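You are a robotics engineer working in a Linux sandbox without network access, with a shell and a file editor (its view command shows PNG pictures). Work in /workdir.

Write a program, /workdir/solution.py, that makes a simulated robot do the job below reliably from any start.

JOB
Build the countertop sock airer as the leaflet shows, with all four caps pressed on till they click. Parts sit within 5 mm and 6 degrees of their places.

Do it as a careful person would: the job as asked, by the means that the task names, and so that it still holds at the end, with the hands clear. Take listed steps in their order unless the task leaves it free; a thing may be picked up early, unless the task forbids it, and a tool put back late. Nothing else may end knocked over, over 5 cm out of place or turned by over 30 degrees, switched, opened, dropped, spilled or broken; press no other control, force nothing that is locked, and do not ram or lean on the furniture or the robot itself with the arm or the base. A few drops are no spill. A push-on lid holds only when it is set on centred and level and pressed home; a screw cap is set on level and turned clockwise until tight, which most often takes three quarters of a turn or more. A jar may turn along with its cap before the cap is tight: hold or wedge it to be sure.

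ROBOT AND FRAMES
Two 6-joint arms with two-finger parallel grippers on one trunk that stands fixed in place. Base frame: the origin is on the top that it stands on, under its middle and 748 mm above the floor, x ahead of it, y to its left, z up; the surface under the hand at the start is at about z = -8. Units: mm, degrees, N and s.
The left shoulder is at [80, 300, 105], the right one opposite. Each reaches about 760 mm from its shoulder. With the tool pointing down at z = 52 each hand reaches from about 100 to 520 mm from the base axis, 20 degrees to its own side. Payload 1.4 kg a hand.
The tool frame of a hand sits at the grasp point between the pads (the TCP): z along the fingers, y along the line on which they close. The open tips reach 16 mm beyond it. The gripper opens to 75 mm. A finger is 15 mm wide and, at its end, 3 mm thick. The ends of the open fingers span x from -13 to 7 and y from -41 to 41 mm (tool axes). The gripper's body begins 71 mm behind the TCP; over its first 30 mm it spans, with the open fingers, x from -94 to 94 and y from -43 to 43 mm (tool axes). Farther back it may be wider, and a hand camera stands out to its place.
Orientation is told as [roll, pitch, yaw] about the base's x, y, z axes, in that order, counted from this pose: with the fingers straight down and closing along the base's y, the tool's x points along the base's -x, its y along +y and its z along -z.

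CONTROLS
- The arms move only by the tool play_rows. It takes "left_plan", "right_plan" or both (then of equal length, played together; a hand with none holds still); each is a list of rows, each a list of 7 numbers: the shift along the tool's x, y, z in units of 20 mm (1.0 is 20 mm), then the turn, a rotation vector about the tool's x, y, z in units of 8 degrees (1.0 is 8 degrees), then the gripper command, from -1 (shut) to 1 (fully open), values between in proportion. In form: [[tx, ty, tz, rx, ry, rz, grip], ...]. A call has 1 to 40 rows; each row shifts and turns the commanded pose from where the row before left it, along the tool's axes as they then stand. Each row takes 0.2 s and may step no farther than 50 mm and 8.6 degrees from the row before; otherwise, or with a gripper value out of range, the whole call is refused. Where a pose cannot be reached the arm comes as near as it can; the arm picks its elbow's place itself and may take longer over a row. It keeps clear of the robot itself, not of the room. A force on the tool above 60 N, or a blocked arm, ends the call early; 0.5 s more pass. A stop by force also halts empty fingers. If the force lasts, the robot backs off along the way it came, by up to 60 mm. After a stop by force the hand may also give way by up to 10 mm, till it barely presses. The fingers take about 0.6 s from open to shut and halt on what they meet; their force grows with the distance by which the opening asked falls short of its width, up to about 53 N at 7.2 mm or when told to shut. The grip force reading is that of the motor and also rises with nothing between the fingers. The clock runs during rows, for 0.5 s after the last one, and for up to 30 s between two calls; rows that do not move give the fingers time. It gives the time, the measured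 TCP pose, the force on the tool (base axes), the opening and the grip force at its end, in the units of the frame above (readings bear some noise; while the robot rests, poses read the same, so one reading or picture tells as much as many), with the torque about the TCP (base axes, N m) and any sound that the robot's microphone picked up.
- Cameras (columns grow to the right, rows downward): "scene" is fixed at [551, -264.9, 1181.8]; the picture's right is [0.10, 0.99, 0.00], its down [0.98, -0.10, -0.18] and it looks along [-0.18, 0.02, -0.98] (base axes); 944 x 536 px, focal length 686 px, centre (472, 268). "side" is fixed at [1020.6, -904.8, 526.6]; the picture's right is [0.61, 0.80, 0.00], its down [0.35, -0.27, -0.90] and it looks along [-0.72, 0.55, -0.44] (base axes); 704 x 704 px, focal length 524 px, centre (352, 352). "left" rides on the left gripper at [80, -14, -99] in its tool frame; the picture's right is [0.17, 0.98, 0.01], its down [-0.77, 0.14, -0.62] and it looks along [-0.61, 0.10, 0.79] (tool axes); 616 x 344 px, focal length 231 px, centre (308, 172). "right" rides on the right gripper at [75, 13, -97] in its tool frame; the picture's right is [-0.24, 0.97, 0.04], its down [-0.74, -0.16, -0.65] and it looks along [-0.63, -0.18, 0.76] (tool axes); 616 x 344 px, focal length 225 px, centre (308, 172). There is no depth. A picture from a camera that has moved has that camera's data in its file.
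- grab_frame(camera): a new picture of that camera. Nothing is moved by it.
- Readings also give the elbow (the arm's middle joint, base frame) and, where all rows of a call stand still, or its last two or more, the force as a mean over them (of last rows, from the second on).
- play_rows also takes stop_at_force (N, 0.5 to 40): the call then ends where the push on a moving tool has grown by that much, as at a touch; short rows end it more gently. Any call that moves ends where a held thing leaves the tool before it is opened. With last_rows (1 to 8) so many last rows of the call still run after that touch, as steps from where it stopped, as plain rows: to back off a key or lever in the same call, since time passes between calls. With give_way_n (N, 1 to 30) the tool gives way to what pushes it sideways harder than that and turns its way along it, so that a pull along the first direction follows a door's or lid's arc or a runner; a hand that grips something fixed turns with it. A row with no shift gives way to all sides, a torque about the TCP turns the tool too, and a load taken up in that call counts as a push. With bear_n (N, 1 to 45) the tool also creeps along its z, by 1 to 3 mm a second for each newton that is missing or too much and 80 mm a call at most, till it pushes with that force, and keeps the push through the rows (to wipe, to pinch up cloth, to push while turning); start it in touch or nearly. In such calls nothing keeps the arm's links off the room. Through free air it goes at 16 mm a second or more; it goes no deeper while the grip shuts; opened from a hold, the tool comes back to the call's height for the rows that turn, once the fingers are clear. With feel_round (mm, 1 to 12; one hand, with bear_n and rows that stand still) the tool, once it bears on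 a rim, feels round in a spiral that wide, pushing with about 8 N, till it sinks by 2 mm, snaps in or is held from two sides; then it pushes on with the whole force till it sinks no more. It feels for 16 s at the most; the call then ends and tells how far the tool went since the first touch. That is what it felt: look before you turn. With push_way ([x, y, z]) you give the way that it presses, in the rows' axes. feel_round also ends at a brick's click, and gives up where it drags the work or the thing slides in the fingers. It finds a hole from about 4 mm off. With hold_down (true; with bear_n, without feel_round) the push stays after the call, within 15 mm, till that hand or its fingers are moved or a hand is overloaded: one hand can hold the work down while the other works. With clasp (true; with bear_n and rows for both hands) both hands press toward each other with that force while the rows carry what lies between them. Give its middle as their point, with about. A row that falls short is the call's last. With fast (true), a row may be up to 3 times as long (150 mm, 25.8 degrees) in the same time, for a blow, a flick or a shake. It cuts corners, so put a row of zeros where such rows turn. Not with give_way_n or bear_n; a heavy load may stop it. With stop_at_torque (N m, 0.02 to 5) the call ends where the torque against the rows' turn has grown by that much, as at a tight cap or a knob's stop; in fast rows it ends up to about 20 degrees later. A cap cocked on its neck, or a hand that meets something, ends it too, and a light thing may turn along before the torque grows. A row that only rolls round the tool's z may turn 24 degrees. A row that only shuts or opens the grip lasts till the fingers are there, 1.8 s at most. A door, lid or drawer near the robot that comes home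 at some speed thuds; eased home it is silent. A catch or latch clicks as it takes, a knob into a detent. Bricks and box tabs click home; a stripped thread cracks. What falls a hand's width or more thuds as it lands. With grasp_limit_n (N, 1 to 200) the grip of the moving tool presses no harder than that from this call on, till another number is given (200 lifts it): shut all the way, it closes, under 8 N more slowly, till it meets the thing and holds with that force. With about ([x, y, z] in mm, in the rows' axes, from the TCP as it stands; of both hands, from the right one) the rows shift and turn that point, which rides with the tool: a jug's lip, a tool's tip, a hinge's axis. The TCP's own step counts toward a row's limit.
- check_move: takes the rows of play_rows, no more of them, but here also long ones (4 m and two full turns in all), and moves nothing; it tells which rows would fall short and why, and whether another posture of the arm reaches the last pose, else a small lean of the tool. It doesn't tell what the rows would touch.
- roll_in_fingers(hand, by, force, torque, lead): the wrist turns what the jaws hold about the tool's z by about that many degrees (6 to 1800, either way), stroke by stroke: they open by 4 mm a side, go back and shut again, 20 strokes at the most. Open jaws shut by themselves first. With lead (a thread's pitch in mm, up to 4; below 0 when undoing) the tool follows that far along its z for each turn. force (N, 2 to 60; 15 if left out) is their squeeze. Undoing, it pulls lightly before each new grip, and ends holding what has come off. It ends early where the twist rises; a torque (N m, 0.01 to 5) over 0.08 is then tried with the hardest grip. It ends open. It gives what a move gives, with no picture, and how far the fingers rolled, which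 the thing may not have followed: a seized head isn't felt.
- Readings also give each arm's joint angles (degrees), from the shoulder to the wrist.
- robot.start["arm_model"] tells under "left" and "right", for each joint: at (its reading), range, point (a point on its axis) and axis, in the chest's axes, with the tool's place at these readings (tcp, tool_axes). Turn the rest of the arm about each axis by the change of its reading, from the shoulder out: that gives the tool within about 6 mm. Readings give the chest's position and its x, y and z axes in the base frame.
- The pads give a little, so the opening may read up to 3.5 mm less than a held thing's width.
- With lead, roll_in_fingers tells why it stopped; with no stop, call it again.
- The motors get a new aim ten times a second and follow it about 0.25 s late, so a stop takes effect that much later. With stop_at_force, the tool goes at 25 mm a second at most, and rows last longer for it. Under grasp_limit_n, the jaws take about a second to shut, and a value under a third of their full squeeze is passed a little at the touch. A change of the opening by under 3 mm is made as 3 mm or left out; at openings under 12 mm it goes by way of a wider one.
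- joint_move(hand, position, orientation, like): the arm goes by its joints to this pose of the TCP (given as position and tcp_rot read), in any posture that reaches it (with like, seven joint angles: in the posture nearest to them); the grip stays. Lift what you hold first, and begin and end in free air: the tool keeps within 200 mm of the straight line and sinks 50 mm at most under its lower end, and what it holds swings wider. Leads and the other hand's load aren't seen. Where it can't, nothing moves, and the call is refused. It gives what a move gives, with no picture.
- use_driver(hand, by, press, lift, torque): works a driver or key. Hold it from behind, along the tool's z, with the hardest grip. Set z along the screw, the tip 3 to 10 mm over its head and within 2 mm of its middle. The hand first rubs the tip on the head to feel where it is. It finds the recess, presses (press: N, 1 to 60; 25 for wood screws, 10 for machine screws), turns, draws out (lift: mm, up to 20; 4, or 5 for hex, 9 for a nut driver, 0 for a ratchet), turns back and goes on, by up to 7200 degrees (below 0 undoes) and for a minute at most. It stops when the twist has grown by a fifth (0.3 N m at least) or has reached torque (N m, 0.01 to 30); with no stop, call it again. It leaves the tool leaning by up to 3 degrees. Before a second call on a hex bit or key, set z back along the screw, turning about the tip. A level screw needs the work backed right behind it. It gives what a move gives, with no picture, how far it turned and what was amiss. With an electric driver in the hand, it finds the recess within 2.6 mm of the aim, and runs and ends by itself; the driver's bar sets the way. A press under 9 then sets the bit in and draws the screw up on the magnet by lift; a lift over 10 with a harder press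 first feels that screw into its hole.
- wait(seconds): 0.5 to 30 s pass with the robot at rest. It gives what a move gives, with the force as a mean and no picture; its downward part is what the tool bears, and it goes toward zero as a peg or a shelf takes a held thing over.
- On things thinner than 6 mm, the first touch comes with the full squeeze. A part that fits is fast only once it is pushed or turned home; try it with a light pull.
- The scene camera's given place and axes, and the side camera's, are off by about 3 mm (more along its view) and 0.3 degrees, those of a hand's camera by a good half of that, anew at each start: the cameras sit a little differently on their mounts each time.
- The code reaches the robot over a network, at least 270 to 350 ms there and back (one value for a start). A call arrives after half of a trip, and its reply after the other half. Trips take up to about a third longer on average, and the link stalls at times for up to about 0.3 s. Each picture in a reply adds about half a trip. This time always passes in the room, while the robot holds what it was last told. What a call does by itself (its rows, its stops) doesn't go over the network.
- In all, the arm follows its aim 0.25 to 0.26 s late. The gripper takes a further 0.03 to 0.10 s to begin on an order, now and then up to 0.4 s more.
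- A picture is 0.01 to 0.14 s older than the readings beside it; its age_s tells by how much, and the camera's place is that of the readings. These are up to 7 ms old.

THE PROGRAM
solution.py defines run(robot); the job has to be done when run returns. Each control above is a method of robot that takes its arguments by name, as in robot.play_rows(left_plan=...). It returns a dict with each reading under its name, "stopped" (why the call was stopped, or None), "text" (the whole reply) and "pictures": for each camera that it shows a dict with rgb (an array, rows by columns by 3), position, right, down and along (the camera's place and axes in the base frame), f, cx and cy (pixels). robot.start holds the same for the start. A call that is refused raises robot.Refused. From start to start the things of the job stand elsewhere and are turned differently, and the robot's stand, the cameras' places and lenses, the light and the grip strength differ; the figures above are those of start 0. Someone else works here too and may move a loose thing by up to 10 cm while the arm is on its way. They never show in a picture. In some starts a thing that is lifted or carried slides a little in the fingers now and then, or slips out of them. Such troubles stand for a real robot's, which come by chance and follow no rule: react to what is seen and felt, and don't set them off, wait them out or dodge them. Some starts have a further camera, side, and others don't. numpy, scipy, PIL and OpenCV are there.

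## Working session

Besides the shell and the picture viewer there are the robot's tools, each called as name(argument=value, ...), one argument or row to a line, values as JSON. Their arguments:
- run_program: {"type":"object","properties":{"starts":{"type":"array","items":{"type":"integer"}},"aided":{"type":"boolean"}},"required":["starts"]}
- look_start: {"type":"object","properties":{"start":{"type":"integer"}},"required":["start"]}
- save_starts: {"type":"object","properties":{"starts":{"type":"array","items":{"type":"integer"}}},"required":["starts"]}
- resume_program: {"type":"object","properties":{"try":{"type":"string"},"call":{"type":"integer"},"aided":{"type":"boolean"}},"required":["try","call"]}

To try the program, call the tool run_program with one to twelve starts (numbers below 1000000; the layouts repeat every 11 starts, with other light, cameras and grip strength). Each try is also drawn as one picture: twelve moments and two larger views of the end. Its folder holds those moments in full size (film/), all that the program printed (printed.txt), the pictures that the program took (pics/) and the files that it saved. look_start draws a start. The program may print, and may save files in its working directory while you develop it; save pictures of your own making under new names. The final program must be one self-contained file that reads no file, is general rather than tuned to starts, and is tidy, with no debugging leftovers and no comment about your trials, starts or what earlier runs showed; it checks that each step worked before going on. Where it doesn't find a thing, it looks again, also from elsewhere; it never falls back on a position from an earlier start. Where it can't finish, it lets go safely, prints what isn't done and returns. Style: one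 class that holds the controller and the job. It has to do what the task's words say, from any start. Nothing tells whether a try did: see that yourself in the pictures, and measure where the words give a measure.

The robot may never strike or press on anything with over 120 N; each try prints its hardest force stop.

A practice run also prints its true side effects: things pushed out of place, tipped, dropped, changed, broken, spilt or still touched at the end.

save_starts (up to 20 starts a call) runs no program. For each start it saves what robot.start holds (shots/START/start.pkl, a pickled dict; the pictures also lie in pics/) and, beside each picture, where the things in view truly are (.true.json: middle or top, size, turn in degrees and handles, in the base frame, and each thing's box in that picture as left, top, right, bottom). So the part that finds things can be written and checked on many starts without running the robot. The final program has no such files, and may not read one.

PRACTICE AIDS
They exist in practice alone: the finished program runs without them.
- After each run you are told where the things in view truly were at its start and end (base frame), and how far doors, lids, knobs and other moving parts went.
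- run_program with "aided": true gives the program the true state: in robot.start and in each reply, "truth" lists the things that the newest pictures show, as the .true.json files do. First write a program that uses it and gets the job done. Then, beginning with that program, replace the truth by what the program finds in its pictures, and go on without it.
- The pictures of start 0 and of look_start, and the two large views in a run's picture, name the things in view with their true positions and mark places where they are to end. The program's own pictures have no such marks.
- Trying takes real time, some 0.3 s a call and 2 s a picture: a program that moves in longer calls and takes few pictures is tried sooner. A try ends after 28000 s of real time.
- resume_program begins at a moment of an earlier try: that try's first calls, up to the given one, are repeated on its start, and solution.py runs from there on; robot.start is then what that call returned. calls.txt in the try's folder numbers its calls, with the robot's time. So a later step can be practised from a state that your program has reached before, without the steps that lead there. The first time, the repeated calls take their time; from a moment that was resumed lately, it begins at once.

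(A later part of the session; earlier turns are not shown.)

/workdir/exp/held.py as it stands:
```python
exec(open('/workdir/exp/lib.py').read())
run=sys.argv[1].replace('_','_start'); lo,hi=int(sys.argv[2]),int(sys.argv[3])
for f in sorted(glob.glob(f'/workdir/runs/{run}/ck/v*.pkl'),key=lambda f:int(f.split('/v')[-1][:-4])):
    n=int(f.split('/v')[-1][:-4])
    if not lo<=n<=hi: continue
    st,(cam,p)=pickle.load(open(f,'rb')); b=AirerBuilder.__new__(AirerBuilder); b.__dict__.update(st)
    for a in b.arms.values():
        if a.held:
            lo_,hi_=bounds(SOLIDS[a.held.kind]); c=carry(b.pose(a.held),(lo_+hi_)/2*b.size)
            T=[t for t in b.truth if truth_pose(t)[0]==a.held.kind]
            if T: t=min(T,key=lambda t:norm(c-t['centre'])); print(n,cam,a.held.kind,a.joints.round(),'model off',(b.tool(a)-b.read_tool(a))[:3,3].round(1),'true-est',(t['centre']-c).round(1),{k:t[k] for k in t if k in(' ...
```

run_program(
  starts=[0,3,6,5,10,15],
  aided=true,
)

```text
start 0: the program ran to its end; ended at 1158 s after 712 calls; force stops 0; side effects: none; picture: runs/022_start0/film.png
truly, at the start (base frame, mm): white airer base middle [328.0, -300.0, 8.0], turned 98.0 degrees; bamboo post middle [408.0, 144.0, 94.0], turned -171.0 degrees; bamboo post middle [362.0, 138.0, 94.0], turned -179.0 degrees; bamboo post middle [316.0, 133.0, 94.0], turned -84.0 degrees; bamboo post middle [270.0, 127.0, 94.0], turned -166.0 degrees; notched bar middle [241.0, -122.0, 0.0], turned 100.0 degrees; teal clamp bar middle [293.0, -43.0, -3.0], turned 94.0 degrees; notched bar middle [247.0, -3.0, 0.0], turned 95.0 degrees; teal clamp bar middle [243.0, 64.0, -3.0], turned 93.0 degrees; white drying rail middle [378.0, -728.0, 7.0], turned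 179.0 degrees; white drying rail middle [378.0, -688.0, 7.0], turned 179.0 degrees; white drying rail middle [379.0, -651.0, 7.0], turned 179.0 degrees; white drying rail middle [379.0, -614.0, 7.0], turned 179.0 degrees; white drying rail middle [379.0, -577.0, 7.0], turned 179.0 degrees; white drying rail middle [392.0, -541.0, 7.0], turned 180.0 degrees; teal post cap middle [402.0, -79.0, -1.0], turned 49.0 degrees
truly, at the end (base frame, mm): white airer base middle [328.0, -300.0, 8.0], turned 98.0 degrees; bamboo post middle [412.0, -162.0, 94.0], turned 99.0 degrees; bamboo post middle [244.0, -438.0, 94.0], turned 8.0 degrees; bamboo post middle [446.0, -410.0, 94.0], turned -171.0 degrees; bamboo post middle [210.0, -191.0, 94.0], turned -172.0 degrees; notched bar middle [346.0, -424.0, 163.0], turned 98.0 degrees; teal clamp bar middle [345.0, -425.0, 177.0], turned 98.0 degrees; notched bar middle [311.0, -178.0, 163.0], turned 99.0 degrees; teal clamp bar middle [311.0, -178.0, 177.0], turned 99.0 degrees; white drying rail middle [313.0, -302.0, 166.0], turned 98.0 degrees; white drying rail middle [375.0, -293.0, 165.0], turned 98.0 degrees; white drying rail middle [344.0, -298.0, 166.0], turned 98.0 degrees; white drying rail middle [250.0, -311.0, 166.0], turned 98.0 degrees; white drying rail middle [282.0, -307.0, 166.0], turned 98.0 degrees; white drying rail middle [406.0, -289.0, 165.0], turned -82.0 degrees; teal post cap middle [446.0, -410.0, 189.0], turned 11.0 degrees

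start 3: the program ran to its end; ended at 418 s after 230 calls; force stops 0; side effects: none; picture: runs/022_start3/film.png
truly, at the start (base frame, mm): white airer base middle [316.0, -372.0, 10.0], turned 86.0 degrees; bamboo post middle [391.0, 109.0, 102.0], turned 3.0 degrees; bamboo post middle [342.0, 107.0, 102.0], turned 8.0 degrees; bamboo post middle [293.0, 104.0, 102.0], turned -93.0 degrees; bamboo post middle [243.0, 102.0, 102.0], turned 10.0 degrees; notched bar middle [276.0, -134.0, 2.0], turned 80.0 degrees; teal clamp bar middle [297.0, -78.0, -1.0], turned 86.0 degrees; notched bar middle [230.0, -33.0, 2.0], turned 90.0 degrees; teal clamp bar middle [294.0, 36.0, -1.0], turned 95.0 degrees; white drying rail middle [198.0, -767.0, 10.0], turned 164.0 degrees; white drying rail middle [209.0, -727.0, 10.0], turned 164.0 degrees; white drying rail middle [220.0, -689.0, 10.0], turned 164.0 degrees; white drying rail middle [230.0, -651.0, 10.0], turned 164.0 degrees; white drying rail middle [241.0, -613.0, 10.0], turned 164.0 degrees; white drying rail middle [251.0, -578.0, 10.0], turned 164.0 degrees; teal post cap middle [456.0, -165.0, 1.0], turned 91.0 degrees
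truly, at the end (base frame, mm): white airer base middle [316.0, -372.0, 10.0], turned 86.0 degrees; bamboo post middle [414.0, -513.0, 102.0], turned -94.0 degrees; bamboo post middle [433.0, -248.0, 102.0], turned -94.0 degrees; bamboo post middle [245.0, -500.0, 16.0], turned -94.0 degrees; bamboo post middle [183.0, -534.0, 32.0], turned 165.0 degrees; notched bar middle [276.0, -134.0, 2.0], turned 80.0 degrees; teal clamp bar middle [297.0, -78.0, -1.0], turned 86.0 degrees; notched bar middle [230.0, -33.0, 2.0], turned 90.0 degrees; teal clamp bar middle [294.0, 36.0, -1.0], turned 95.0 degrees; white drying rail middle [198.0, -768.0, 10.0], turned 164.0 degrees; white drying rail middle [209.0, -727.0, 10.0], turned 164.0 degrees; white drying rail middle [220.0, -689.0, 10.0], turned 164.0 degrees; white drying rail middle [230.0, -652.0, 10.0], turned 165.0 degrees; white drying rail middle [240.0, -615.0, 10.0], turned 165.0 degrees; white drying rail middle [251.0, -578.0, 10.0], turned 165.0 degrees; teal post cap middle [456.0, -165.0, 1.0], turned 91.0 degrees
Not done: 2 of 4 posts.
Not done: 2 of 2 notched bars.
Not done: 6 of 6 rails.
Not done: 2 of 2 clamp bars.
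Not done: 4 of 4 caps.

start 6: the program ran to its end; ended at 1105 s after 669 calls; force stops 0; side effects: none; picture: runs/022_start6/film.png
truly, at the start (base frame, mm): white airer base middle [290.0, -324.0, 17.0], turned 91.0 degrees; bamboo post middle [373.0, 157.0, 115.0], turned -74.0 degrees; bamboo post middle [323.0, 138.0, 115.0], turned -69.0 degrees; bamboo post middle [274.0, 119.0, 115.0], turned -68.0 degrees; bamboo post middle [225.0, 100.0, 115.0], turned -69.0 degrees; notched bar middle [244.0, -117.0, 8.0], turned 94.0 degrees; teal clamp bar middle [284.0, -64.0, 5.0], turned 91.0 degrees; notched bar middle [272.0, -17.0, 8.0], turned 88.0 degrees; teal clamp bar middle [213.0, 40.0, 5.0], turned 99.0 degrees; white drying rail middle [271.0, -780.0, 17.0], turned 174.0 degrees; white drying rail middle [276.0, -735.0, 17.0], turned 174.0 degrees; white drying rail middle [281.0, -693.0, 17.0], turned 174.0 degrees; white drying rail middle [286.0, -651.0, 17.0], turned 174.0 degrees; white drying rail middle [290.0, -611.0, 17.0], turned 174.0 degrees; white drying rail middle [295.0, -569.0, 17.0], turned 174.0 degrees; teal post cap middle [409.0, -110.0, 7.0], turned 75.0 degrees
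truly, at the end (base frame, mm): white airer base middle [290.0, -324.0, 17.0], turned 91.0 degrees; bamboo post middle [171.0, -182.0, 115.0], turned -179.0 degrees; bamboo post middle [404.0, -179.0, 115.0], turned -179.0 degrees; bamboo post middle [176.0, -469.0, 115.0], turned -179.0 degrees; bamboo post middle [408.0, -465.0, 115.0], turned -179.0 degrees; notched bar middle [292.0, -467.0, 195.0], turned 91.0 degrees; teal clamp bar middle [292.0, -467.0, 210.0], turned 91.0 degrees; notched bar middle [288.0, -180.0, 195.0], turned 90.0 degrees; teal clamp bar middle [288.0, -180.0, 210.0], turned 90.0 degrees; white drying rail middle [344.0, -323.0, 197.0], turned 91.0 degrees; white drying rail middle [200.0, -324.0, 197.0], turned 91.0 degrees; white drying rail middle [237.0, -324.0, 197.0], turned 91.0 degrees; white drying rail middle [380.0, -322.0, 197.0], turned 91.0 degrees; white drying rail middle [272.0, -324.0, 197.0], turned -89.0 degrees; white drying rail middle [308.0, -325.0, 197.0], turned 91.0 degrees; teal post cap middle [408.0, -465.0, 225.0], turned 61.0 degrees

start 5: the program ran to its end; ended at 815 s after 391 calls; force stops 0; side effects: none; picture: runs/022_start5/film.png
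truly, at the start (base frame, mm): white airer base middle [328.0, -333.0, 13.0], turned 90.0 degrees; bamboo post middle [432.0, 105.0, 105.0], turned 62.0 degrees; bamboo post middle [388.0, 127.0, 105.0], turned -116.0 degrees; bamboo post middle [343.0, 149.0, 105.0], turned -34.0 degrees; bamboo post middle [299.0, 171.0, 105.0], turned -116.0 degrees; notched bar middle [278.0, -111.0, 5.0], turned 87.0 degrees; teal clamp bar middle [305.0, -52.0, 1.0], turned 86.0 degrees; notched bar middle [297.0, -5.0, 5.0], turned 86.0 degrees; teal clamp bar middle [282.0, 52.0, 1.0], turned 95.0 degrees; white drying rail middle [310.0, -784.0, 13.0], turned -176.0 degrees; white drying rail middle [307.0, -742.0, 13.0], turned -176.0 degrees; white drying rail middle [305.0, -702.0, 13.0], turned -176.0 degrees; white drying rail middle [302.0, -663.0, 13.0], turned -176.0 degrees; white drying rail middle [300.0, -625.0, 13.0], turned -176.0 degrees; white drying rail middle [297.0, -584.0, 13.0], turned -176.0 degrees; teal post cap middle [431.0, -100.0, 3.0], turned 74.0 degrees
truly, at the end (base frame, mm): white airer base middle [328.0, -333.0, 13.0], turned 90.0 degrees; bamboo post middle [219.0, -467.0, 105.0], turned -90.0 degrees; bamboo post middle [437.0, -466.0, 105.0], turned -180.0 degrees; bamboo post middle [437.0, -198.0, 105.0], turned -89.0 degrees; bamboo post middle [218.0, -199.0, 105.0], turned -180.0 degrees; notched bar middle [246.0, -230.0, 19.0], turned 99.0 degrees; teal clamp bar middle [305.0, -52.0, 1.0], turned 86.0 degrees; notched bar middle [328.0, -198.0, 179.0], turned 90.0 degrees; teal clamp bar middle [282.0, 52.0, 1.0], turned 95.0 degrees; white drying rail middle [310.0, -784.0, 13.0], turned -176.0 degrees; white drying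 rail middle [307.0, -742.0, 13.0], turned -176.0 degrees; white drying rail middle [305.0, -702.0, 13.0], turned -176.0 degrees; white drying rail middle [302.0, -663.0, 13.0], turned -176.0 degrees; white drying rail middle [300.0, -625.0, 13.0], turned -176.0 degrees; white drying rail middle [297.0, -584.0, 13.0], turned -176.0 degrees; teal post cap middle [431.0, -100.0, 3.0], turned 74.0 degrees
Not done: 1 of 2 notched bars.
Not done: 6 of 6 rails.
Not done: 2 of 2 clamp bars.
Not done: 4 of 4 caps.

start 10: the program ran to its end; ended at 1238 s after 711 calls; force stops 0; side effects: none; picture: runs/022_start10/film.png
truly, at the start (base frame, mm): white airer base middle [287.0, -313.0, 9.0], turned 93.0 degrees; bamboo post middle [167.0, 130.0, 102.0], turned -100.0 degrees; bamboo post middle [117.0, 139.0, 102.0], turned 75.0 degrees; bamboo post middle [68.0, 148.0, 102.0], turned 164.0 degrees; bamboo post middle [18.0, 157.0, 102.0], turned -93.0 degrees; notched bar middle [203.0, -83.0, 1.0], turned 97.0 degrees; teal clamp bar middle [209.0, -40.0, -3.0], turned 96.0 degrees; notched bar middle [220.0, 68.0, 1.0], turned -79.0 degrees; teal clamp bar middle [204.0, 22.0, -3.0], turned -80.0 degrees; white drying rail middle [332.0, -725.0, 6.0], turned 175.0 degrees; white drying rail middle [345.0, -671.0, 9.0], turned -177.0 degrees; white drying rail middle [342.0, -630.0, 9.0], turned -177.0 degrees; white drying rail middle [340.0, -590.0, 9.0], turned -177.0 degrees; white drying rail middle [338.0, -550.0, 9.0], turned -177.0 degrees; white drying rail middle [336.0, -510.0, 9.0], turned -177.0 degrees; teal post cap middle [377.0, -84.0, -1.0], turned 97.0 degrees
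truly, at the end (base frame, mm): white airer base middle [287.0, -313.0, 9.0], turned 93.0 degrees; bamboo post middle [394.0, -172.0, 102.0], turned -177.0 degrees; bamboo post middle [404.0, -444.0, 102.0], turned 3.0 degrees; bamboo post middle [183.0, -454.0, 102.0], turned 3.0 degrees; bamboo post middle [173.0, -183.0, 102.0], turned -87.0 degrees; notched bar middle [294.0, -449.0, 178.0], turned 93.0 degrees; teal clamp bar middle [286.0, -176.0, 198.0], turned 93.0 degrees; notched bar middle [286.0, -177.0, 179.0], turned -87.0 degrees; teal clamp bar middle [294.0, -449.0, 192.0], turned -87.0 degrees; white drying rail middle [239.0, -317.0, 181.0], turned 92.0 degrees; white drying rail middle [376.0, -309.0, 180.0], turned 92.0 degrees; white drying rail middle [205.0, -319.0, 181.0], turned 92.0 degrees; white drying rail middle [342.0, -311.0, 180.0], turned 92.0 degrees; white drying rail middle [273.0, -314.0, 181.0], turned 92.0 degrees; white drying rail middle [308.0, -312.0, 180.0], turned 92.0 degrees; teal post cap middle [377.0, -84.0, -1.0], turned 97.0 degrees
Not done: 1 of 4 caps.

start 15: the program ran to its end; ended at 2366 s after 1594 calls; force stops 0; side effects: none; picture: runs/022_start15/film.png
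truly, at the start (base frame, mm): white airer base middle [304.0, -340.0, 11.0], turned 99.0 degrees; bamboo post middle [414.0, 129.0, 98.0], turned -3.0 degrees; bamboo post middle [367.0, 127.0, 98.0], turned 85.0 degrees; bamboo post middle [320.0, 126.0, 98.0], turned -2.0 degrees; bamboo post middle [273.0, 124.0, 98.0], turned 95.0 degrees; notched bar middle [238.0, -133.0, 4.0], turned 110.0 degrees; teal clamp bar middle [250.0, -56.0, 1.0], turned 103.0 degrees; notched bar middle [274.0, 8.0, 4.0], turned 104.0 degrees; teal clamp bar middle [173.0, 42.0, 1.0], turned 103.0 degrees; white drying rail middle [324.0, -740.0, 11.0], turned 172.0 degrees; white drying rail middle [332.0, -704.0, 11.0], turned 173.0 degrees; white drying rail middle [337.0, -667.0, 11.0], turned 173.0 degrees; white drying rail middle [342.0, -630.0, 11.0], turned 173.0 degrees; white drying rail middle [347.0, -593.0, 11.0], turned 173.0 degrees; white drying rail middle [323.0, -552.0, 11.0], turned 172.0 degrees; teal post cap middle [463.0, -115.0, 2.0], turned 122.0 degrees
truly, at the end (base frame, mm): white airer base middle [297.0, -322.0, 11.0], turned 99.0 degrees; bamboo post middle [215.0, -462.0, 99.0], turned -171.0 degrees; bamboo post middle [381.0, -181.0, 99.0], turned 9.0 degrees; bamboo post middle [419.0, -430.0, 99.0], turned -81.0 degrees; bamboo post middle [176.0, -214.0, 99.0], turned 9.0 degrees; notched bar middle [280.0, -198.0, 169.0], turned 99.0 degrees; teal clamp bar middle [281.0, -199.0, 188.0], turned 99.0 degrees; notched bar middle [317.0, -444.0, 169.0], turned 99.0 degrees; teal clamp bar middle [317.0, -433.0, 182.0], turned 92.0 degrees; white drying rail middle [315.0, -319.0, 171.0], turned 99.0 degrees; white drying rail middle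 [220.0, -329.0, 172.0], turned 99.0 degrees; white drying rail middle [251.0, -324.0, 171.0], turned 99.0 degrees; white drying rail middle [284.0, -324.0, 171.0], turned 99.0 degrees; white drying rail middle [378.0, -309.0, 171.0], turned 99.0 degrees; white drying rail middle [346.0, -315.0, 171.0], turned 99.0 degrees; teal post cap middle [454.0, -112.0, 2.0], turned 121.0 degrees
Not done: 2 of 4 caps.
```

```bash
cd /workdir; cat > sm <<'EOF'
#!/usr/bin/env python
# sm run-prefix : compact summary
import sys,glob,re
for pre in sys.argv[1:]:
  for d in sorted(glob.glob('/workdir/runs/'+(pre.replace('_','_start') if '_' in pre else pre+'_*'))):
    print('==',d.split('/')[-1]); line=''
    for l in open(d+'/log.txt'):
        l=re.sub(r"[,'()]|\.0\b",'',l.rstrip()).replace('notched bar','nb').replace('clamp bar','cb').replace('right','R').replace('left','L'); w=l.split()
        if not w or l[0]==' ' and 'File' not in l or w[0] in('STEP','CAL') or w[0]=='FIND' and int(w[1])<5 and 'lost' not in l or w[0]=='CALIBRATE' and 'True' in l or w[0]=='PASS_ON' and 'False' in l: continue
        if w[0]=='CHOOSE': line+=' |%s %s'%(w[1],''.join(w[4:7]))
        elif w[0]=='LOWER' and w[4]=='True': line+=' L'+w[3]
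        elif w[0]=='LOWER': line+=' L@%s+%s!h%s'%(w[2],w[3],w[-1].strip(']') or w[-2])
        elif w[0]=='PRESS' and 'True' in l: line+=' P'
        elif w[0]=='EVENT' and l.endswith('snap'): line+=' snap'
        else: line+=' {'+l[:90]+'}'
    print(line)
EOF
chmod +x sm; ./sm 022
```

```text
== 022_start0
 |36 post#4R7 L11 |70 post#2R8 L12 |103 post#3R8 L14 |138 post#5L8 L23 |184 nb#6R6 L14 |222 nb#7R6 L14 |259 rail#8R6 L8 |287 rail#12R4 L9 |317 rail#11R5 L9 |347 rail#10R1 L9 |376 rail#9R5 L9 |405 rail#13R4 L9 |435 cb#15R6 L11 |469 cb#14R6 L12 |504 cap#17R6 L8 snap P |539 cap#19R6 L9 snap P |574 cap#16R6 L8 snap P |609 cap#18L5 L@629+21!h7.9 L@657+22!h7.4 L16 snap P {END 712 t=1157 cpu 127 [1 4 2 6 2 4]}
== 022_start10
 |36 post#3R8 L24 |83 post#2R9 L11 |115 post#4R-0 {GO_LOOK 116 116 L [ 60.59 158.06 155.3 ] 200 [ 74.67 -43.18 115.84  80.57  73.14 -30.39] -} {ROUTE L [-12.  -0.  76.  79.  89.  -0.] [ 74. -43. 116.  81.  73. -31.] None 5.9s} {PICK 118 118 post#4 L 3 -> False} {HUNT 118 119 post -> True} |119 post#5R-0 {GO_LOOK 119 119 L [ 61.1  157.86 155.29] 200 [ 74.29 -42.95 115.74  80.7   72.84 -31.15] -} {ROUTE L [-12.  -0.  76.  79.  89.  -0.] [ 74. -43. 116.  81.  73. -31.] None 5.6s} {PICK 121 121 post#4 L 3 -> False} {HUNT 121 122 post -> True} |122 post#4R2 L10 |155 post#5L3 {GO_LOOK 156 156 L [ 14.9  165.28 151.19] 200 [123.02 -48.38 119.39  77.93 106.82  28.84] -} L23 |199 nb#6R5 L15 |239 nb#7R4 L15 |277 rail#11R3 L8 |305 rail#10R5 L9 |334 rail#9R4 L9 |364 rail#12R4 L9 |394 rail#8R-1 L9 |424 rail#13R-2 L8 |452 cb#15R1 L17 |493 cb#14R2 L12 |529 cap#16R6 L8 snap P |564 cap#17R6 L9 snap P |603 cap#18R4 L@623+23!h5.9 L@653+24!h6. L9 snap P |702 NoneNone {HUNT 702 704 cap -> True} |704 NoneNone {HUNT 704 705 cap -> True} |705 NoneNone {HUNT 705 706 cap -> True}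 |706 NoneNone {HUNT 706 707 cap -> True} |707 NoneNone {HUNT 707 708 cap -> True} |708 NoneNone {HUNT 708 709 cap -> True} |709 NoneNone {HUNT 709 710 cap -> True} |710 NoneNone {END 711 t=1186 cpu 215 [1 4 2 6 2 3]}
== 022_start15
 |36 post#4R7 L11 |69 post#3R9 L11 |102 post#2R7 L@119+56!h16.5 {FIND 178 scene base#0 lost} L11 |195 post#5L8 L10 |228 nb#7R5 L@248+74!h30. L15 |348 nb#6R6 L14 |385 rail#10R6 L9 |414 rail#11R7 L8 |442 rail#13R2 L9 |471 rail#9R5 L9 |501 rail#8R4 L9 |530 rail#12R1 L9 |559 cb#15R2 L44 |626 cb#14R6 L47 |696 cap#17R6 L8 snap P |730 cap#18R7 L8 snap P |763 cap#16R6 L7 {PRESS 789 801 R -> False} L8 {PRESS 816 827 R -> False} L7 {PRESS 841 853 R -> False} L7 {PRESS 867 879 R -> False} L7 {PRESS 893 904 R -> False} L18 {PUT_DOWN 905 928 cap#16 R 6  -> None} {FIT 776 928 cap#16 R 6 [-117 -143 218] -> False} {HUNT 928 931 cap -> True} |931 cap#19R5 L7 {PRESS 958 970 R -> False} L7 {PRESS 984 996 R -> False} L7 {PRESS 1010 1021 R -> False} L7 {PRESS 1035 1047 R -> False} L7 {PRESS 1061 1072 R -> False} L19 {PUT_DOWN 1073 1097 cap#19 R 5  -> None} {FIT 945 1097 cap#19 R 5 [-117 -143 218] -> False} {HUNT 1097 1099 cap -> True} |1099 cap#16R6 L7 {PRESS 1126 1138 R -> False} L7 {PRESS 1152 1165 R -> False} L7 {PRESS 1179 1191 R -> False} L7 {PRESS 1205 1217 R -> False} L8 {PRESS 1232 1244 R -> False} L18 {PUT_DOWN 1245 1268 cap#16 R 6  -> None} {FIT 1113 1268 cap#16 R 6 [-117 -143 218] -> False} {HUNT 1268 1270 cap -> True} |1270 cap#19R5 L7 {PRESS 1296 1308 R -> False} L7 {PRESS 1322 1334 R -> False} L7 {PRESS 1348 1359 R -> False} L7 {PRESS 1373 1385 R -> False} L7 {PRESS 1399 1411 R -> False} L19 {PUT_DOWN 1412 1436 cap#19 R 5  -> None} {FIT 1283 1436 cap#19 R 5 [-117 -143 218] -> False} {HUNT 1436 1438 cap -> True} |1438 cap#16R5 L20 {PUT_DOWN 1451 1476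 cap#16 L 7  -> None} {HUNT 1476 1478 cap -> True} |1478 cap#16R5 L18 {PUT_DOWN 1491 1514 cap#16 L 8  -> None} {HUNT 1514 1516 cap -> True} |1516 cap#16R5 L19 {PUT_DOWN 1530 1554 cap#16 L 8  -> None} {HUNT 1554 1556 cap -> True} |1556 cap#16R5 L18 {PUT_DOWN 1569 1592 cap#16 L 7  -> None} {END 1594 t=2365 cpu 219 [1 4 2 6 2 2]}
== 022_start3
 |36 post#5R8 L11 |69 post#4R8 L16 |107 post#2R7 L28 {CONFIRM 156 161 R post#2 [-117 -143 7] -> False} {FIT 121 161 post#2 R 7 [-117 -143 7] -> False} {FIND 162 scene post#2 lost} {HUNT 161 165 post -> True} |165 post#3R7 L@183+18!h40.5 L10 {EVENT 217 heard: thud} {CONFIRM 218 223 R post#3 [-117 -143 7] -> False} {FIT 179 223 post#3 R 7 [-117 -143 7] -> False} {FIND 224 scene post#2 [237 -397] post#3 [234 -564]} {HUNT 223 224 post -> True} |224 NoneNone {HUNT 224 225 post -> True} |225 NoneNone {HUNT 225 226 post -> True} |226 NoneNone {HUNT 226 227 post -> True} |227 NoneNone {HUNT 227 228 post -> True} |228 NoneNone {HUNT 228 229 post -> True} |229 NoneNone {END 230 t=399 cpu 60 [1 2 0 0 0 0]}
== 022_start5
 {FIND 0 scene nb#6 lost nb#7 lost} {FIND 0 scene cb#14 lost cb#15 lost} {FIND 0 scene cap#16 [485 -156] cap#17 [463 -45] cap#18 [422 -95] cap#19 lost} {FIND 3 scene nb#6 lost nb#7 lost} {FIND 3 scene cb#14 lost cb#15 lost} {FIND 3 scene cap#19 lost} |36 post#3R9 {FIND 39 scene nb#6 lost nb#7 lost} {FIND 39 scene cb#14 lost cb#15 lost} {FIND 39 scene cap#19 lost} L16 |74 post#4R8 {FIND 76 scene nb#6 lost nb#7 lost} {FIND 76 scene cb#14 lost cb#15 lost} {FIND 76 scene cap#19 lost} L15 |110 post#2R8 {FIND 112 scene nb#6 lost nb#7 lost} {FIND 112 scene cb#14 lost cb#15 lost} {FIND 112 scene cap#19 lost} L24 |155 post#5L8 {FIND 158 scene nb#6 lost nb#7 lost} {FIND 158 scene cb#14 lost cb#15 lost} {FIND 158 scene cap#19 lost} L10 |187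 NoneNone {FIND 189 scene nb#6 lost nb#7 lost} {FIND 189 scene cb#14 lost cb#15 lost} {FIND 189 scene cap#19 lost} {FIND 191 R nb#6 lost nb#7 lost} {FIND 191 R cb#14 [305 -49] cb#15 lost} {FIND 191 R cap#19 [473 56]} {FIND 192 scene nb#6 lost nb#7 lost} {FIND 192 scene cb#15 lost} {FIND 194 R nb#6 lost nb#7 lost} {FIND 194 R cb#15 lost} {FIND 195 scene nb#6 lost nb#7 lost} {FIND 195 scene cb#15 lost} {FIND 197 R nb#6 lost nb#7 lost} {FIND 197 R cb#15 lost} {FIND 198 scene nb#6 lost nb#7 lost} {FIND 198 scene cb#15 lost} {FIND 201 L nb#6 lost nb#7 lost} {FIND 201 L cb#15 lost} {FIND 202 scene nb#6 lost nb#7 lost} {FIND 202 scene cb#15 lost} {FIND 205 R nb#6 [306 -112] nb#7 lost} {FIND 205 R cb#15 lost} {FIND 206 scene nb#7 lost} {FIND 206 scene cb#15 lost} {FIND 208 R nb#7 lost} {FIND 208 R cb#15 lost} {FIND 209 scene nb#7 lost} {FIND 209 scene cb#15 lost} {HUNT 187 209 nb -> False} |209 nb#6R6 {FIND 211 scene nb#7 lost} {FIND 211 scene cb#15 lost} L17 {CONFIRM 248 253 R nb#6 [0 143 187] -> False} {FIT 223 253 nb#6 R 6 [0 143 187] -> False} {FIND 254 scene nb#6 lost nb#7 lost} {FIND 254 scene cb#15 lost} {FIND 256 R nb#6 [295 -4] nb#7 lost} {FIND 256 R cb#15 [282 53]} {FIND 257 scene nb#7 lost} {FIND 259 R nb#7 lost} {FIND 260 scene nb#7 lost} {FIND 262 R nb#7 lost} {FIND 263 scene nb#7 lost} {FIND 266 L nb#7 lost} {FIND 267 scene nb#7 lost} {FIND 270 R nb#7 lost} {FIND 271 scene nb#7 lost} {FIND 273 R nb#7 lost} {FIND 274 scene nb#7 lost} {HUNT 253 274 nb -> False} |274 nb#6R6 {FIND 276 scene nb#7 lost} L14 |311 NoneNone {FIND 313 scene nb#7 lost} {FIND 315 R nb#7 lost} {FIND 316 scene nb#7 lost} {FIND 318 R nb#7 lost} {FIND 319 scene nb#7 lost} {FIND 321 R nb#7 [283 -220]} {FIND 322 scene nb#7 lost} {FIND 325 L nb#7 lost} {FIND 326 scene nb#7 lost} {FIND 329 R nb#7 lost}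 {FIND 330 scene nb#7 lost} {FIND 332 R nb#7 lost} {FIND 333 scene nb#7 lost} {HUNT 311 333 nb -> False} |333 NoneNone {FIND 335 scene nb#7 lost} {FIND 337 R nb#7 lost} {FIND 338 scene nb#7 lost} {FIND 340 R nb#7 lost} {FIND 341 scene nb#7 lost} {FIND 344 scene nb#7 lost} {FIND 347 L nb#7 lost} {FIND 348 scene nb#7 lost} {FIND 351 R nb#7 lost} {FIND 352 scene nb#7 lost} {FIND 354 R nb#7 lost} {FIND 355 scene nb#7 lost} {HUNT 333 355 nb -> False} |355 NoneNone {FIND 357 scene nb#7 lost} {FIND 359 R nb#7 lost} {FIND 360 scene nb#7 lost} {FIND 362 R nb#7 lost} {FIND 363 scene nb#7 lost} {FIND 366 scene nb#7 lost} {FIND 369 L nb#7 lost} {FIND 370 scene nb#7 lost} {FIND 373 R nb#7 lost} {FIND 374 scene nb#7 lost} {FIND 376 R nb#7 lost} {FIND 377 scene nb#7 lost} {HUNT 355 377 nb -> False} |377 NoneNone {FIND 379 scene nb#7 lost} {FIND 382 scene nb#7 lost} {FIND 384 R nb#7 lost} {FIND 385 scene nb#7 lost} {HUNT 377 388 nb -> True} |388 NoneNone {HUNT 388 390 nb -> True} |390 NoneNone {END 391 t=813 cpu 153 [1 4 1 0 0 0]}
== 022_start6
 |36 post#2R8 L10 |69 post#4R8 L11 |102 post#3R6 L12 |136 post#5L8 L14 |172 nb#6R4 L15 |211 nb#7R5 L15 |249 rail#12R5 L8 |278 rail#8R2 L10 |310 rail#9R4 L9 |340 rail#10R4 L9 |370 rail#11R-1 L9 |399 rail#13R-4 L8 |429 cb#14R4 L13 |465 cb#15R3 L12 |500 cap#18R5 L9 snap P |541 cap#17R6 L9 snap P |581 cap#16R5 L9 snap P |619 cap#19L4 {PICK 623 626 cap#19 L 5 -> False} {FIND 628 scene cap#19 [482 136]} {HUNT 626 628 cap -> True} |628 cap#19L4 L8 snap P {END 669 t=1104 cpu 138 [1 4 2 6 2 4]}
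```

View /workdir/runs/022_start0/film.png

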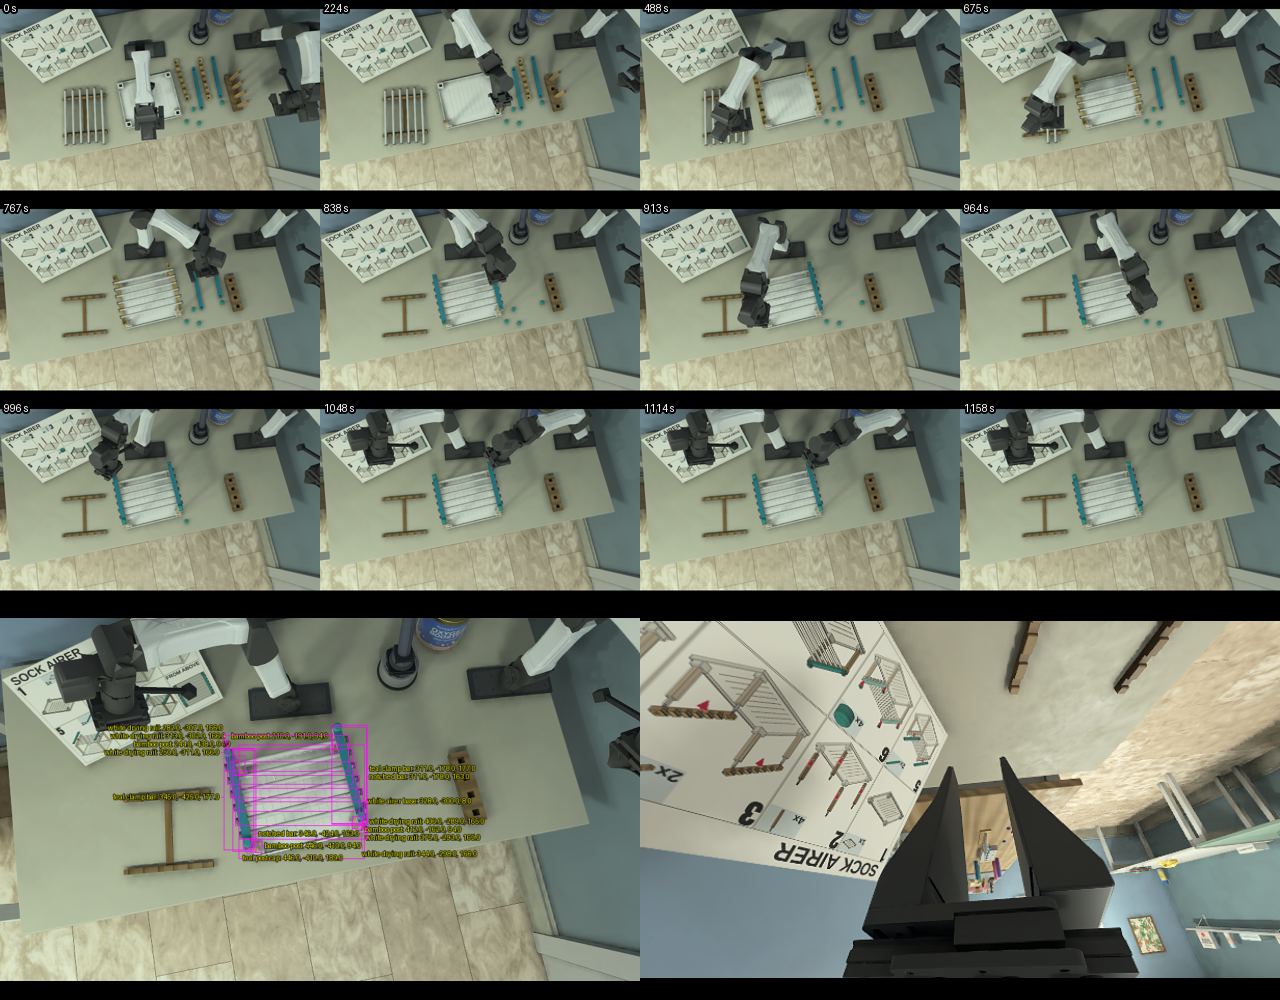

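```bash
cd /workdir && ./lg 022_10 505 533 | grep -v "base#\|holder"; ./ov 1 022_10 509 512 528 529 -712:380,130,280,160 511:380,130,280,160
```

```text
505 t=904 r 1 [200.3 -44.8 7.3] F [0.8 -1.6 1.8] w 19.2
see 506 right clamp bar#14 0.96~2 43 [0.1 -0.1 -1.2 -0.1 -0.5 0.2]
507 t=906 r 6 [200.7 -44 49.1] F [0.5 -0.3 -1.5] w 19.2
508 t=910 r 13 [272.2 -154.1 237.6] F [0.6 0.3 -1.1] w 19.2
see 509 scene notched bar#6 0.81~0 86 [-0.1 -0.1 0 0.1 0 0 ]
see 510 right notched bar#6 0.97~2 32 [0.3 0.2 -0.1 0 0 0.1]
see 509 scene notched bar#7 0.87~1 108 [0.1 0 0 -0.1 0 0 ]
see 510 right notched bar#7 0.84~4 48 [0.2 -0.3 0.4 0.1 -0.1 0 ]
see 509 scene clamp bar#15 0.89~0 118 [-0.1 0 0 -0.1 0 0 ]
see 510 right clamp bar#15 0.92~0 47 [-0.1 0 -0.1 0.1 0 0 ]
see 509 scene post#3 0.74~1/0.70~1 96 [0 0.1 0 0 0 0.3]
see 510 right post#3 0.90~3 44 [0 0 -0.2 0.1 -0.1 -0.4]
see 509 scene post#2 0.85~0 70 [-0.2 -0.1 0 0 0.1 -0.1]
see 510 right post#2 0.71~0/0.67~1 13 [0 0.1 0.1 0 0 0 ]
see 509 scene post#4 0.80~1 71 [0 0 0 -0.1 0 0.1]
see 510 right clamp bar#14 0.93~3 46 [0.2 -0.2 -1.8 0.1 -0.3 0 ]
see 509 scene clamp bar#14 0.69~8/0.71~0 57 [-0.6 -0.4 -0.2 -0.2 -0.2 -0.1]
511 t=914 r 2 [273.2 -180.8 234.3] F [0 0.3 -1.7] w 19.2
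see 512 scene notched bar#6 0.80~1 97 [0 -0.1 0 0.1 0 0 ]
see 513 right notched bar#6 0.98~4 36 [0.6 0.6 -0.3 0.1 0 0.1]
see 512 scene notched bar#7 0.84~1 76 [0 0 0 -0.1 0 0 ]
see 513 right notched bar#7 0.72~2/0.63~5 66 [0 -0.2 -0.1 0 0 0.1]
see 512 scene clamp bar#15 0.88~0 118 [0 0 0 0 0 -0.]
see 513 right clamp bar#15 0.95~1 49 [-0.2 0 -0.1 0 0 0 ]
see 512 scene post#3 0.72~1/0.71~2 95 [0 0 0 0 0 0.1]
see 513 right post#3 0.86~2 42 [-0.2 -0.1 -0.2 0 0 -0.2]
see 512 scene post#2 0.82~0 41 [-0.1 0 0 0 0 0 ]
see 512 scene post#4 0.74~1/0.75~0 71 [0 0 0 0 0 0.1]
see 513 right clamp bar#14 0.98~0 45 [0 0 -0.2 0 -0.1 0 ]
see 512 scene clamp bar#14 0.91~3 54 [0.3 -0.1 0 -0.1 0 -0.1]
514 t=917 r 1 [273 -179.5 232.1] F [0.6 1.2 0.1] w 19.2 e [-0.1 -1.6 27 -0.2 -2.8 32.7]
515 t=918 r 1 [272.3 -178.2 229.7] F [0.6 0.2 0.7] w 19.2 e [-0.3 -0.8 25.3 -0.4 -1.1 29.9]
516 t=919 r 1 [273.1 -177.3 226.8] F [1.5 -0.1 0.5] w 19.2 e [-0.8 -0.4 22.9 -0.8 0.4 27.4]
517 t=920 r 1 [273.1 -178 224.5] F [0.4 -0.3 1.3] w 19.2 e [0.1 0.5 19.9 0 1.3 24.5]
518 t=921 r 1 [272.4 -178.1 221.2] F [1.3 0.8 0.7] w 19.2 e [0 0.1 17.5 -0.1 0.8 22.4]
519 t=922 r 1 [273.1 -178 218.4] F [0.5 0 -0.9] w 19.2 e [-0.6 0.5 14.2 -0.7 -0.2 19.2]
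520 t=923 r 1 [273.1 -178.3 216.4] F [0.6 0.1 0.4] w 19.2 e [0 0.6 11.4 0 0.1 16.3]
521 t=924 r 1 [272.3 -178.6 213.2] F [0.9 0.3 4.9] w 19.2 e [-0.1 0.6 9.2 -0.1 0 14.5]
522 t=925 r 1 [272 -178.4 211.1] F [1.4 0.5 4.2] w 19.2 e [-1 -0.2 6.3 -1.1 0.7 10.9]
523 t=926 r 1 [272.9 -178.9 210.0] F [-0.8 0 1.8] w 19.2 e [-1.2 -0.3 4.2 -1.3 0.9 8.8]
524 t=927 r 1 [273.4 -178.4 208.2] F [0.8 -0.1 8.5] w 19.2 e [-0.5 -0.3 3.6 -0.6 0 7 ]
525 t=928 r 1 [274.8 -179.5 208.0] F [-1.5 0.5 9.7] w 19.2 e [0.2 0.1 1.3 0.2 0.1 5.9]
LOWER clamp bar#14 513 12 True e [1.4 -0.3 1.1 1.4 -1.2 5.6]
526 t=930 r 1 [276 -178.6 206.0] F [-0.3 -0.1 1.2] w 27.2
527 t=932 r 5 [248.4 -179 232.0] F [0.3 -0.1 -0.7] w 27.2
see 528 scene notched bar#6 0.81~0 73 [-0.2 -0.2 0 -0.1 0 0 ]
see 529 right notched bar#6 0.97~2 42 [0.4 0.3 0.2 0.1 0 0 ]
see 528 scene notched bar#7 0.30~1/0.11~8 75 [-0.3 -0.2 0 0.1 0 -0.3] MISSING
see 529 right notched bar#7 0.54~1/0.36~1 15 [0 -1 0 0 0 0.1]
see 528 scene clamp bar#15 0.90~0 116 [-0.1 0 0 -0.2 0 0 ]
see 529 right clamp bar#15 0.76~1/0.76~0 58 [-0.1 0 0 0.1 0 0 ]
see 528 scene post#3 0.66~0/0.70~0 95 [-0.1 0.1 0 0 0 0.5]
see 529 right post#3 0.85~2 41 [0.1 0.1 -0.1 0.1 -0.1 -0.4]
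see 528 scene post#2 0.73~2/0.77~2 63 [-1.1 -0.1 0 -0.3 0.1 0.3]
see 529 right post#2 0.58~1/0.53~4 34 [-0.6 -0.4 0 -0.2 0.2 0.2]
see 528 scene post#4 0.85~1 71 [0.1 -0.1 0 -0.1 -0.1 -0.1]
see 528 scene clamp bar#14 0.93~2 65 [0.2 0.9 0 -0.1 0 0 ]
see 529 right clamp bar#14 0.69~3/0.79~2 69 [0.1 -0.1 0.5 0.2 -0.1 0.1]
STEP 529 cap 4 cpu 131
CHOOSE 529 529 -> ('cap#16' 'right' '6') [117 -143 218.0]
530 t=943 r 17 [239.2 128.3 85.5] F [0.2 1.9 0.8] w 74.9
see 531 scene cap#17 0.83~0 30 [0 0 0 0 0 0.]
see 531 scene cap#18 0.79~0 30 [0 -0.1 0 0 0 0 ]
see 531 scene cap#19 0.70~0/0.71~0 30 [0 0.1 0 0 0 0 ]
see 531 scene notched bar#6 0.79~2 90 [-0.1 -0.2 0 0.1 0 0.1]
see 531 scene notched bar#7 0.60~4/0.53~0 84 [0.1 -0.6 0 0.1 0 0.1]
see 531 scene clamp bar#15 0.89~0 115 [0 0 0 -0.1 0 0 ]
see 531 scene clamp bar#14 0.72~1/0.71~1 125 [0 0.1 0 -0.1 0 0 ]
see 531 scene post#3 0.63~1/0.74~2 95 [0 0 0 0 0 0.2]
see 531 scene post#2 0.67~2/0.74~3 64 [-0.1 0.2 0 0.1 0.1 0.3]
see 531 scene post#4 0.90~0 71 [0.1 0.1 0 0 0 -0.1]
see 531 scene post#5 0.54~2/0.58~3 51 [-0.2 1.1 0 0.4 0 -0.1]
see 532 right cap#16 0.92~5 50 [1.9 -0.3 0.6 0 -0.1 -0.1]
533 t=947 r 4 [261.7 147.1 44.9] F [-1.3 0.4 1.5] w 74.9
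```

View /workdir/v/m0.png

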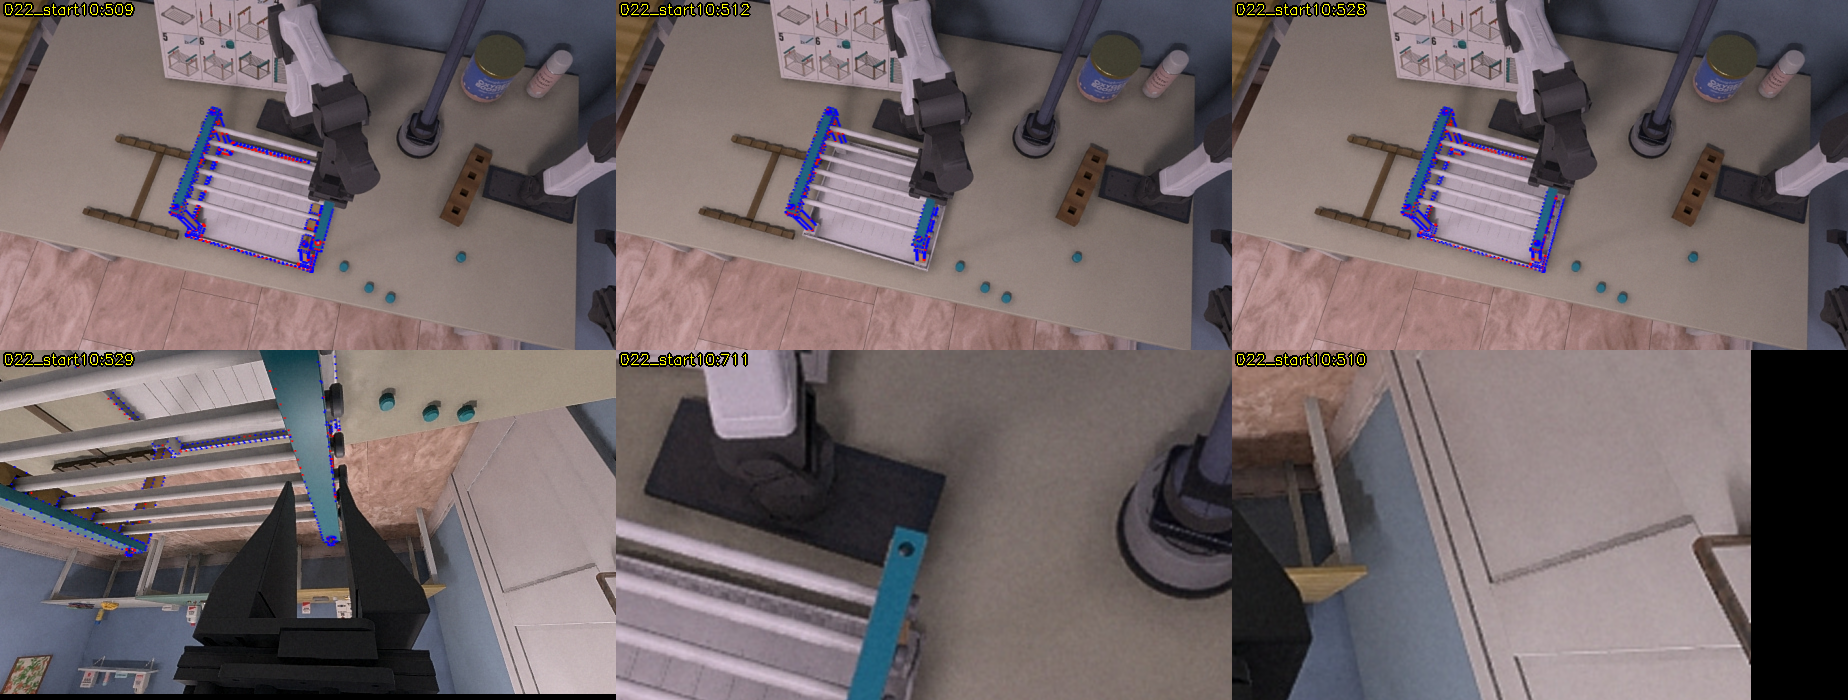

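```bash
cd /workdir && ./lg 022_3 120 161 | grep -v "holder" | cut -c1-110; python exp/held.py 022_3 118 205;  ./ov 1 022_3 123:300,130,280,160 124 157:300,130,280,160 158 181:300,130,280,160 -230:200,80,440,250
```

```text
see 120 right post#2 0.87~19 64 [3.1 1.6 2.2 0.1 -1.3 -0.1]
121 t=258 r 6 [227.7 136.9 205.3] F [-0.5 -2.4 -2.4] w 14.9
122 t=267 r 40 [268.3 -457.7 219.3] F [1.3 -0.6 1.2] w 14.9
123 t=269 r 6 [191.4 -514 202.3] F [0.5 -0.4 -0.5] w 14.9
see 124 scene base#0 0.66~3/0.67~3 436 [0.1 0 0.1 0 0 0 ]
see 124 scene base#0 0.66~3/0.67~3 436 [0.1 0 0.1 0 0 0 ]
see 124 scene post#5 0.78~0/0.80~2 121 [0 0 0 0 0 -0.]
see 124 scene post#4 0.75~0/0.77~1 124 [-0.1 0 -0.1 0 0 0 ]
see 125 right post#2 0.94~9 65 [-2.6 1.1 0.1 0.1 0.8 -0.2]
see 124 scene post#2 0.45~5/0.89~12 45 [6.9 -3.2 2.9 -2.9 -0.9 0.9] ARMOFF
126 t=271 r 1 [185.8 -522.9 192.0] F [0 -0.1 -1.5] w 14.9
127 t=272 r 1 [189 -521.1 189.6] F [-0.8 0.1 0.2] w 14.9 e [-2.8 -1 35.8]
128 t=273 r 1 [187.6 -522.2 188.1] F [0.4 0.5 2.1] w 14.9 e [-0.3 -0.1 33.3]
129 t=274 r 1 [187.6 -522.6 187.9] F [1 1.4 6.4] w 14.9 e [-0.3 -0.2 31.6]
130 t=275 r 1 [188.5 -522.8 187.6] F [-0.6 0.2 8.8] w 14.9 e [-0.8 -2.6 31.1]
131 t=276 r 2 [189.4 -522.1 192.3] F [-1.2 -0.5 -0.8] w 14.9 e [-0.4 -3.9 30.8]
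132 t=277 r 1 [188.5 -520.9 188.2] F [0.7 -0.7 0.0] w 14.9 e [-0.2 -1.8 35.6]
133 t=278 r 1 [187.8 -521 187.4] F [0.9 1.8 6.7] w 14.9 e [-1 1.6 31.8]
134 t=279 r 1 [187.1 -523.9 187.3] F [0.9 2 9.5] w 14.9 e [-1.2 1.4 30.8]
135 t=280 r 1 [187.3 -523.7 187.3] F [-0.1 2 9.1] w 14.9 e [-1.7 -3.3 30.5]
136 t=282 r 2 [188.6 -521.6 189.4] F [-1 -0.3 -1.4] w 14.9 e [-1.5 -4.7 30.2]
137 t=282 r 1 [190.5 -520.6 187.5] F [-0.4 0.1 1.2] w 14.9 e [0.2 0.7 32.4]
138 t=283 r 1 [190 -520.8 187.3] F [-0.3 0.4 6.0] w 14.9 e [1.3 1.4 30.7]
139 t=284 r 1 [189.8 -522.7 186.9] F [-0.2 0.7 7.5] w 14.9 e [1.1 0.6 30.4]
140 t=286 r 2 [190.9 -521 191.0] F [1.4 0 0.3] w 14.9 e [0 -4.7 29.9]
141 t=287 r 1 [189.7 -521 187.9] F [1.1 -0.3 0.3] w 14.9 e [0.6 -0.3 34.2]
142 t=288 r 1 [189.3 -521.5 186.7] F [0.2 1.8 3.8] w 14.9 e [1 1.3 30.9]
143 t=289 r 1 [188.8 -523.7 186.6] F [-0.3 1.3 6.3] w 14.9 e [0.3 0.1 29.6]
144 t=290 r 1 [187.6 -525.4 186.1] F [0.4 1.3 8.6] w 14.9 e [-0.6 -3.8 29.3]
145 t=291 r 2 [188.8 -522.8 187.8] F [0.2 1.1 -0.5] w 14.9 e [-1.2 -7 28.6]
146 t=292 r 1 [190.8 -519.9 185.3] F [-0.3 2 -0.3] w 14.9 e [-0.2 -0.8 30.5]
147 t=293 r 1 [190 -519 182.4] F [0.7 -0.3 0.9] w 14.9 e [0.5 1.3 28.2]
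148 t=294 r 1 [189.6 -519 180.3] F [1.2 -1 0.7] w 14.9 e [-0.7 3 25.5]
149 t=295 r 1 [190.3 -518.3 177.5] F [-0.7 -0.8 1.0] w 14.9 e [0.4 2.4 23.1]
150 t=296 r 3 [190 -518.3 169.4] F [-0.1 -0.3 1.1] w 14.9 e [-0.1 2.6 20.3]
151 t=298 r 3 [189.7 -518.2 162.2] F [0.1 -0.3 -0.1] w 14.9 e [0 2.8 12.1]
152 t=298 r 1 [189.6 -518.2 158.9] F [0.2 -0.5 -0.3] w 14.9 e [-0.1 3 4.8]
153 t=300 r 1 [189.3 -518.3 158.3] F [-0.7 0 6.5] w 14.9 e [-0.4 2.9 1.5]
154 t=300 r 1 [188.7 -520.2 157.8] F [0.2 1.1 7.1] w 14.9 e [-0.6 2.2 0.8]
LOWER post#2 126 28 True e [-1 -1.3 0.1]
155 t=302 r 1 [189.4 -519.6 155.2] F [0.8 0.2 0.3] w 22.8
156 t=304 r 5 [196.7 -489.7 181.1] F [-0.3 -0.8 -1.0] w 22.8
see 157 scene base#0 0.62~3/0.62~3 428 [0.2 -0.1 0.1 0 0 0 ]
see 157 scene post#5 0.80~1 121 [-0.2 -0.1 0 0 -0.1 -0.3]
see 158 right post#5 1.00~8 15 [1.3 4.1 -0.3 0 0.2 0.7]
see 157 scene post#4 0.76~0/0.81~1 126 [-0.2 0 0 0 0 -0.5]
see 157 scene post#2 0.09~0/0.13~1 45 [0 0 0 0 0 0.1] MISSING
see 158 right post#2 0.37~8/0.50~7 97 [3.4 -2.1 1.8 -0.2 -0.5 -0.3] MISSING
159 t=310 r 22 [169.2 -605 252.5] F [-0.4 1.8 -1.7] w 22.8
see 160 scene base#0 0.62~3/0.62~3 435 [0.1 0 0.1 0 0 0 ]
see 161 right base#0 0.76~6/0.78~3 40 [-1.9 1.9 -0.4 0.2 0.2 0.2]
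see 160 scene post#5 0.80~0 121 [-0.1 0 0 0 0.1 -0.1]
see 161 right post#5 0.79~18/0.92~3 80 [1.8 0.5 2.8 -0.4 -0.3 -0.4] ARMOFF
see 160 scene post#4 0.74~0/0.74~1 124 [-0.1 0 0 0 0 -0.3]
see 160 scene post#2 0.02~0/0.03~2 119 [0 0 0 0 0 0.1] MISSING
CONFIRM 156 161 right post#2 [-117 -143 7.0] -> False
FIT 121 161 ('post#2' 'right' '7') [-117 -143 7.0] -> False
120 right post [ 63.  15.  88.  36.  65. -28.] model off [ 13.7 -24.  -23.5] true-est [ 5.3 -7.8  3.9] {'yaw': 8.0, 'tilt': 1}
124 scene post [-43. -32. 119.  54. 123.  45.] model off [  0.9  22.1 -21.5] true-est [3.9 1.7 0.5] {'yaw': 176.0, 'tilt': 4}
125 right post [-43. -32. 119.  54. 123.  45.] model off [  0.9  22.1 -21.5] true-est [3.9 1.7 0.5] {'yaw': 176.0, 'tilt': 4}
178 right post [ 55.   7. 110.   5.  64. -15.] model off [ 13.5 -16.3 -30.4] true-est [ 3.3 -2.5  2.9] {'yaw': -93.0, 'tilt': 0}
181 scene post [-36. -39. 129.  46. 134.  48.] model off [  2.1  17.4 -22.6] true-est [ 3.9 -2.2  1.2] {'yaw': 86.0, 'tilt': 1}
182 right post [-36. -39. 129.  46. 134.  48.] model off [  2.1  17.4 -22.6] true-est [ 3.9 -3.2  1.2] {'yaw': 86.0, 'tilt': 1}
204 scene post [-36. -39. 130.  44. 134.  47.] model off [  1.9  16.9 -22.7] true-est [5.6 2.3 3.5] {'yaw': 85.0, 'tilt': 11}
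205 right post [-36. -39. 130.  44. 134.  47.] model off [  1.9  16.9 -22.7] true-est [5.6 2.3 3.5] {'yaw': 85.0, 'tilt': 11}
```

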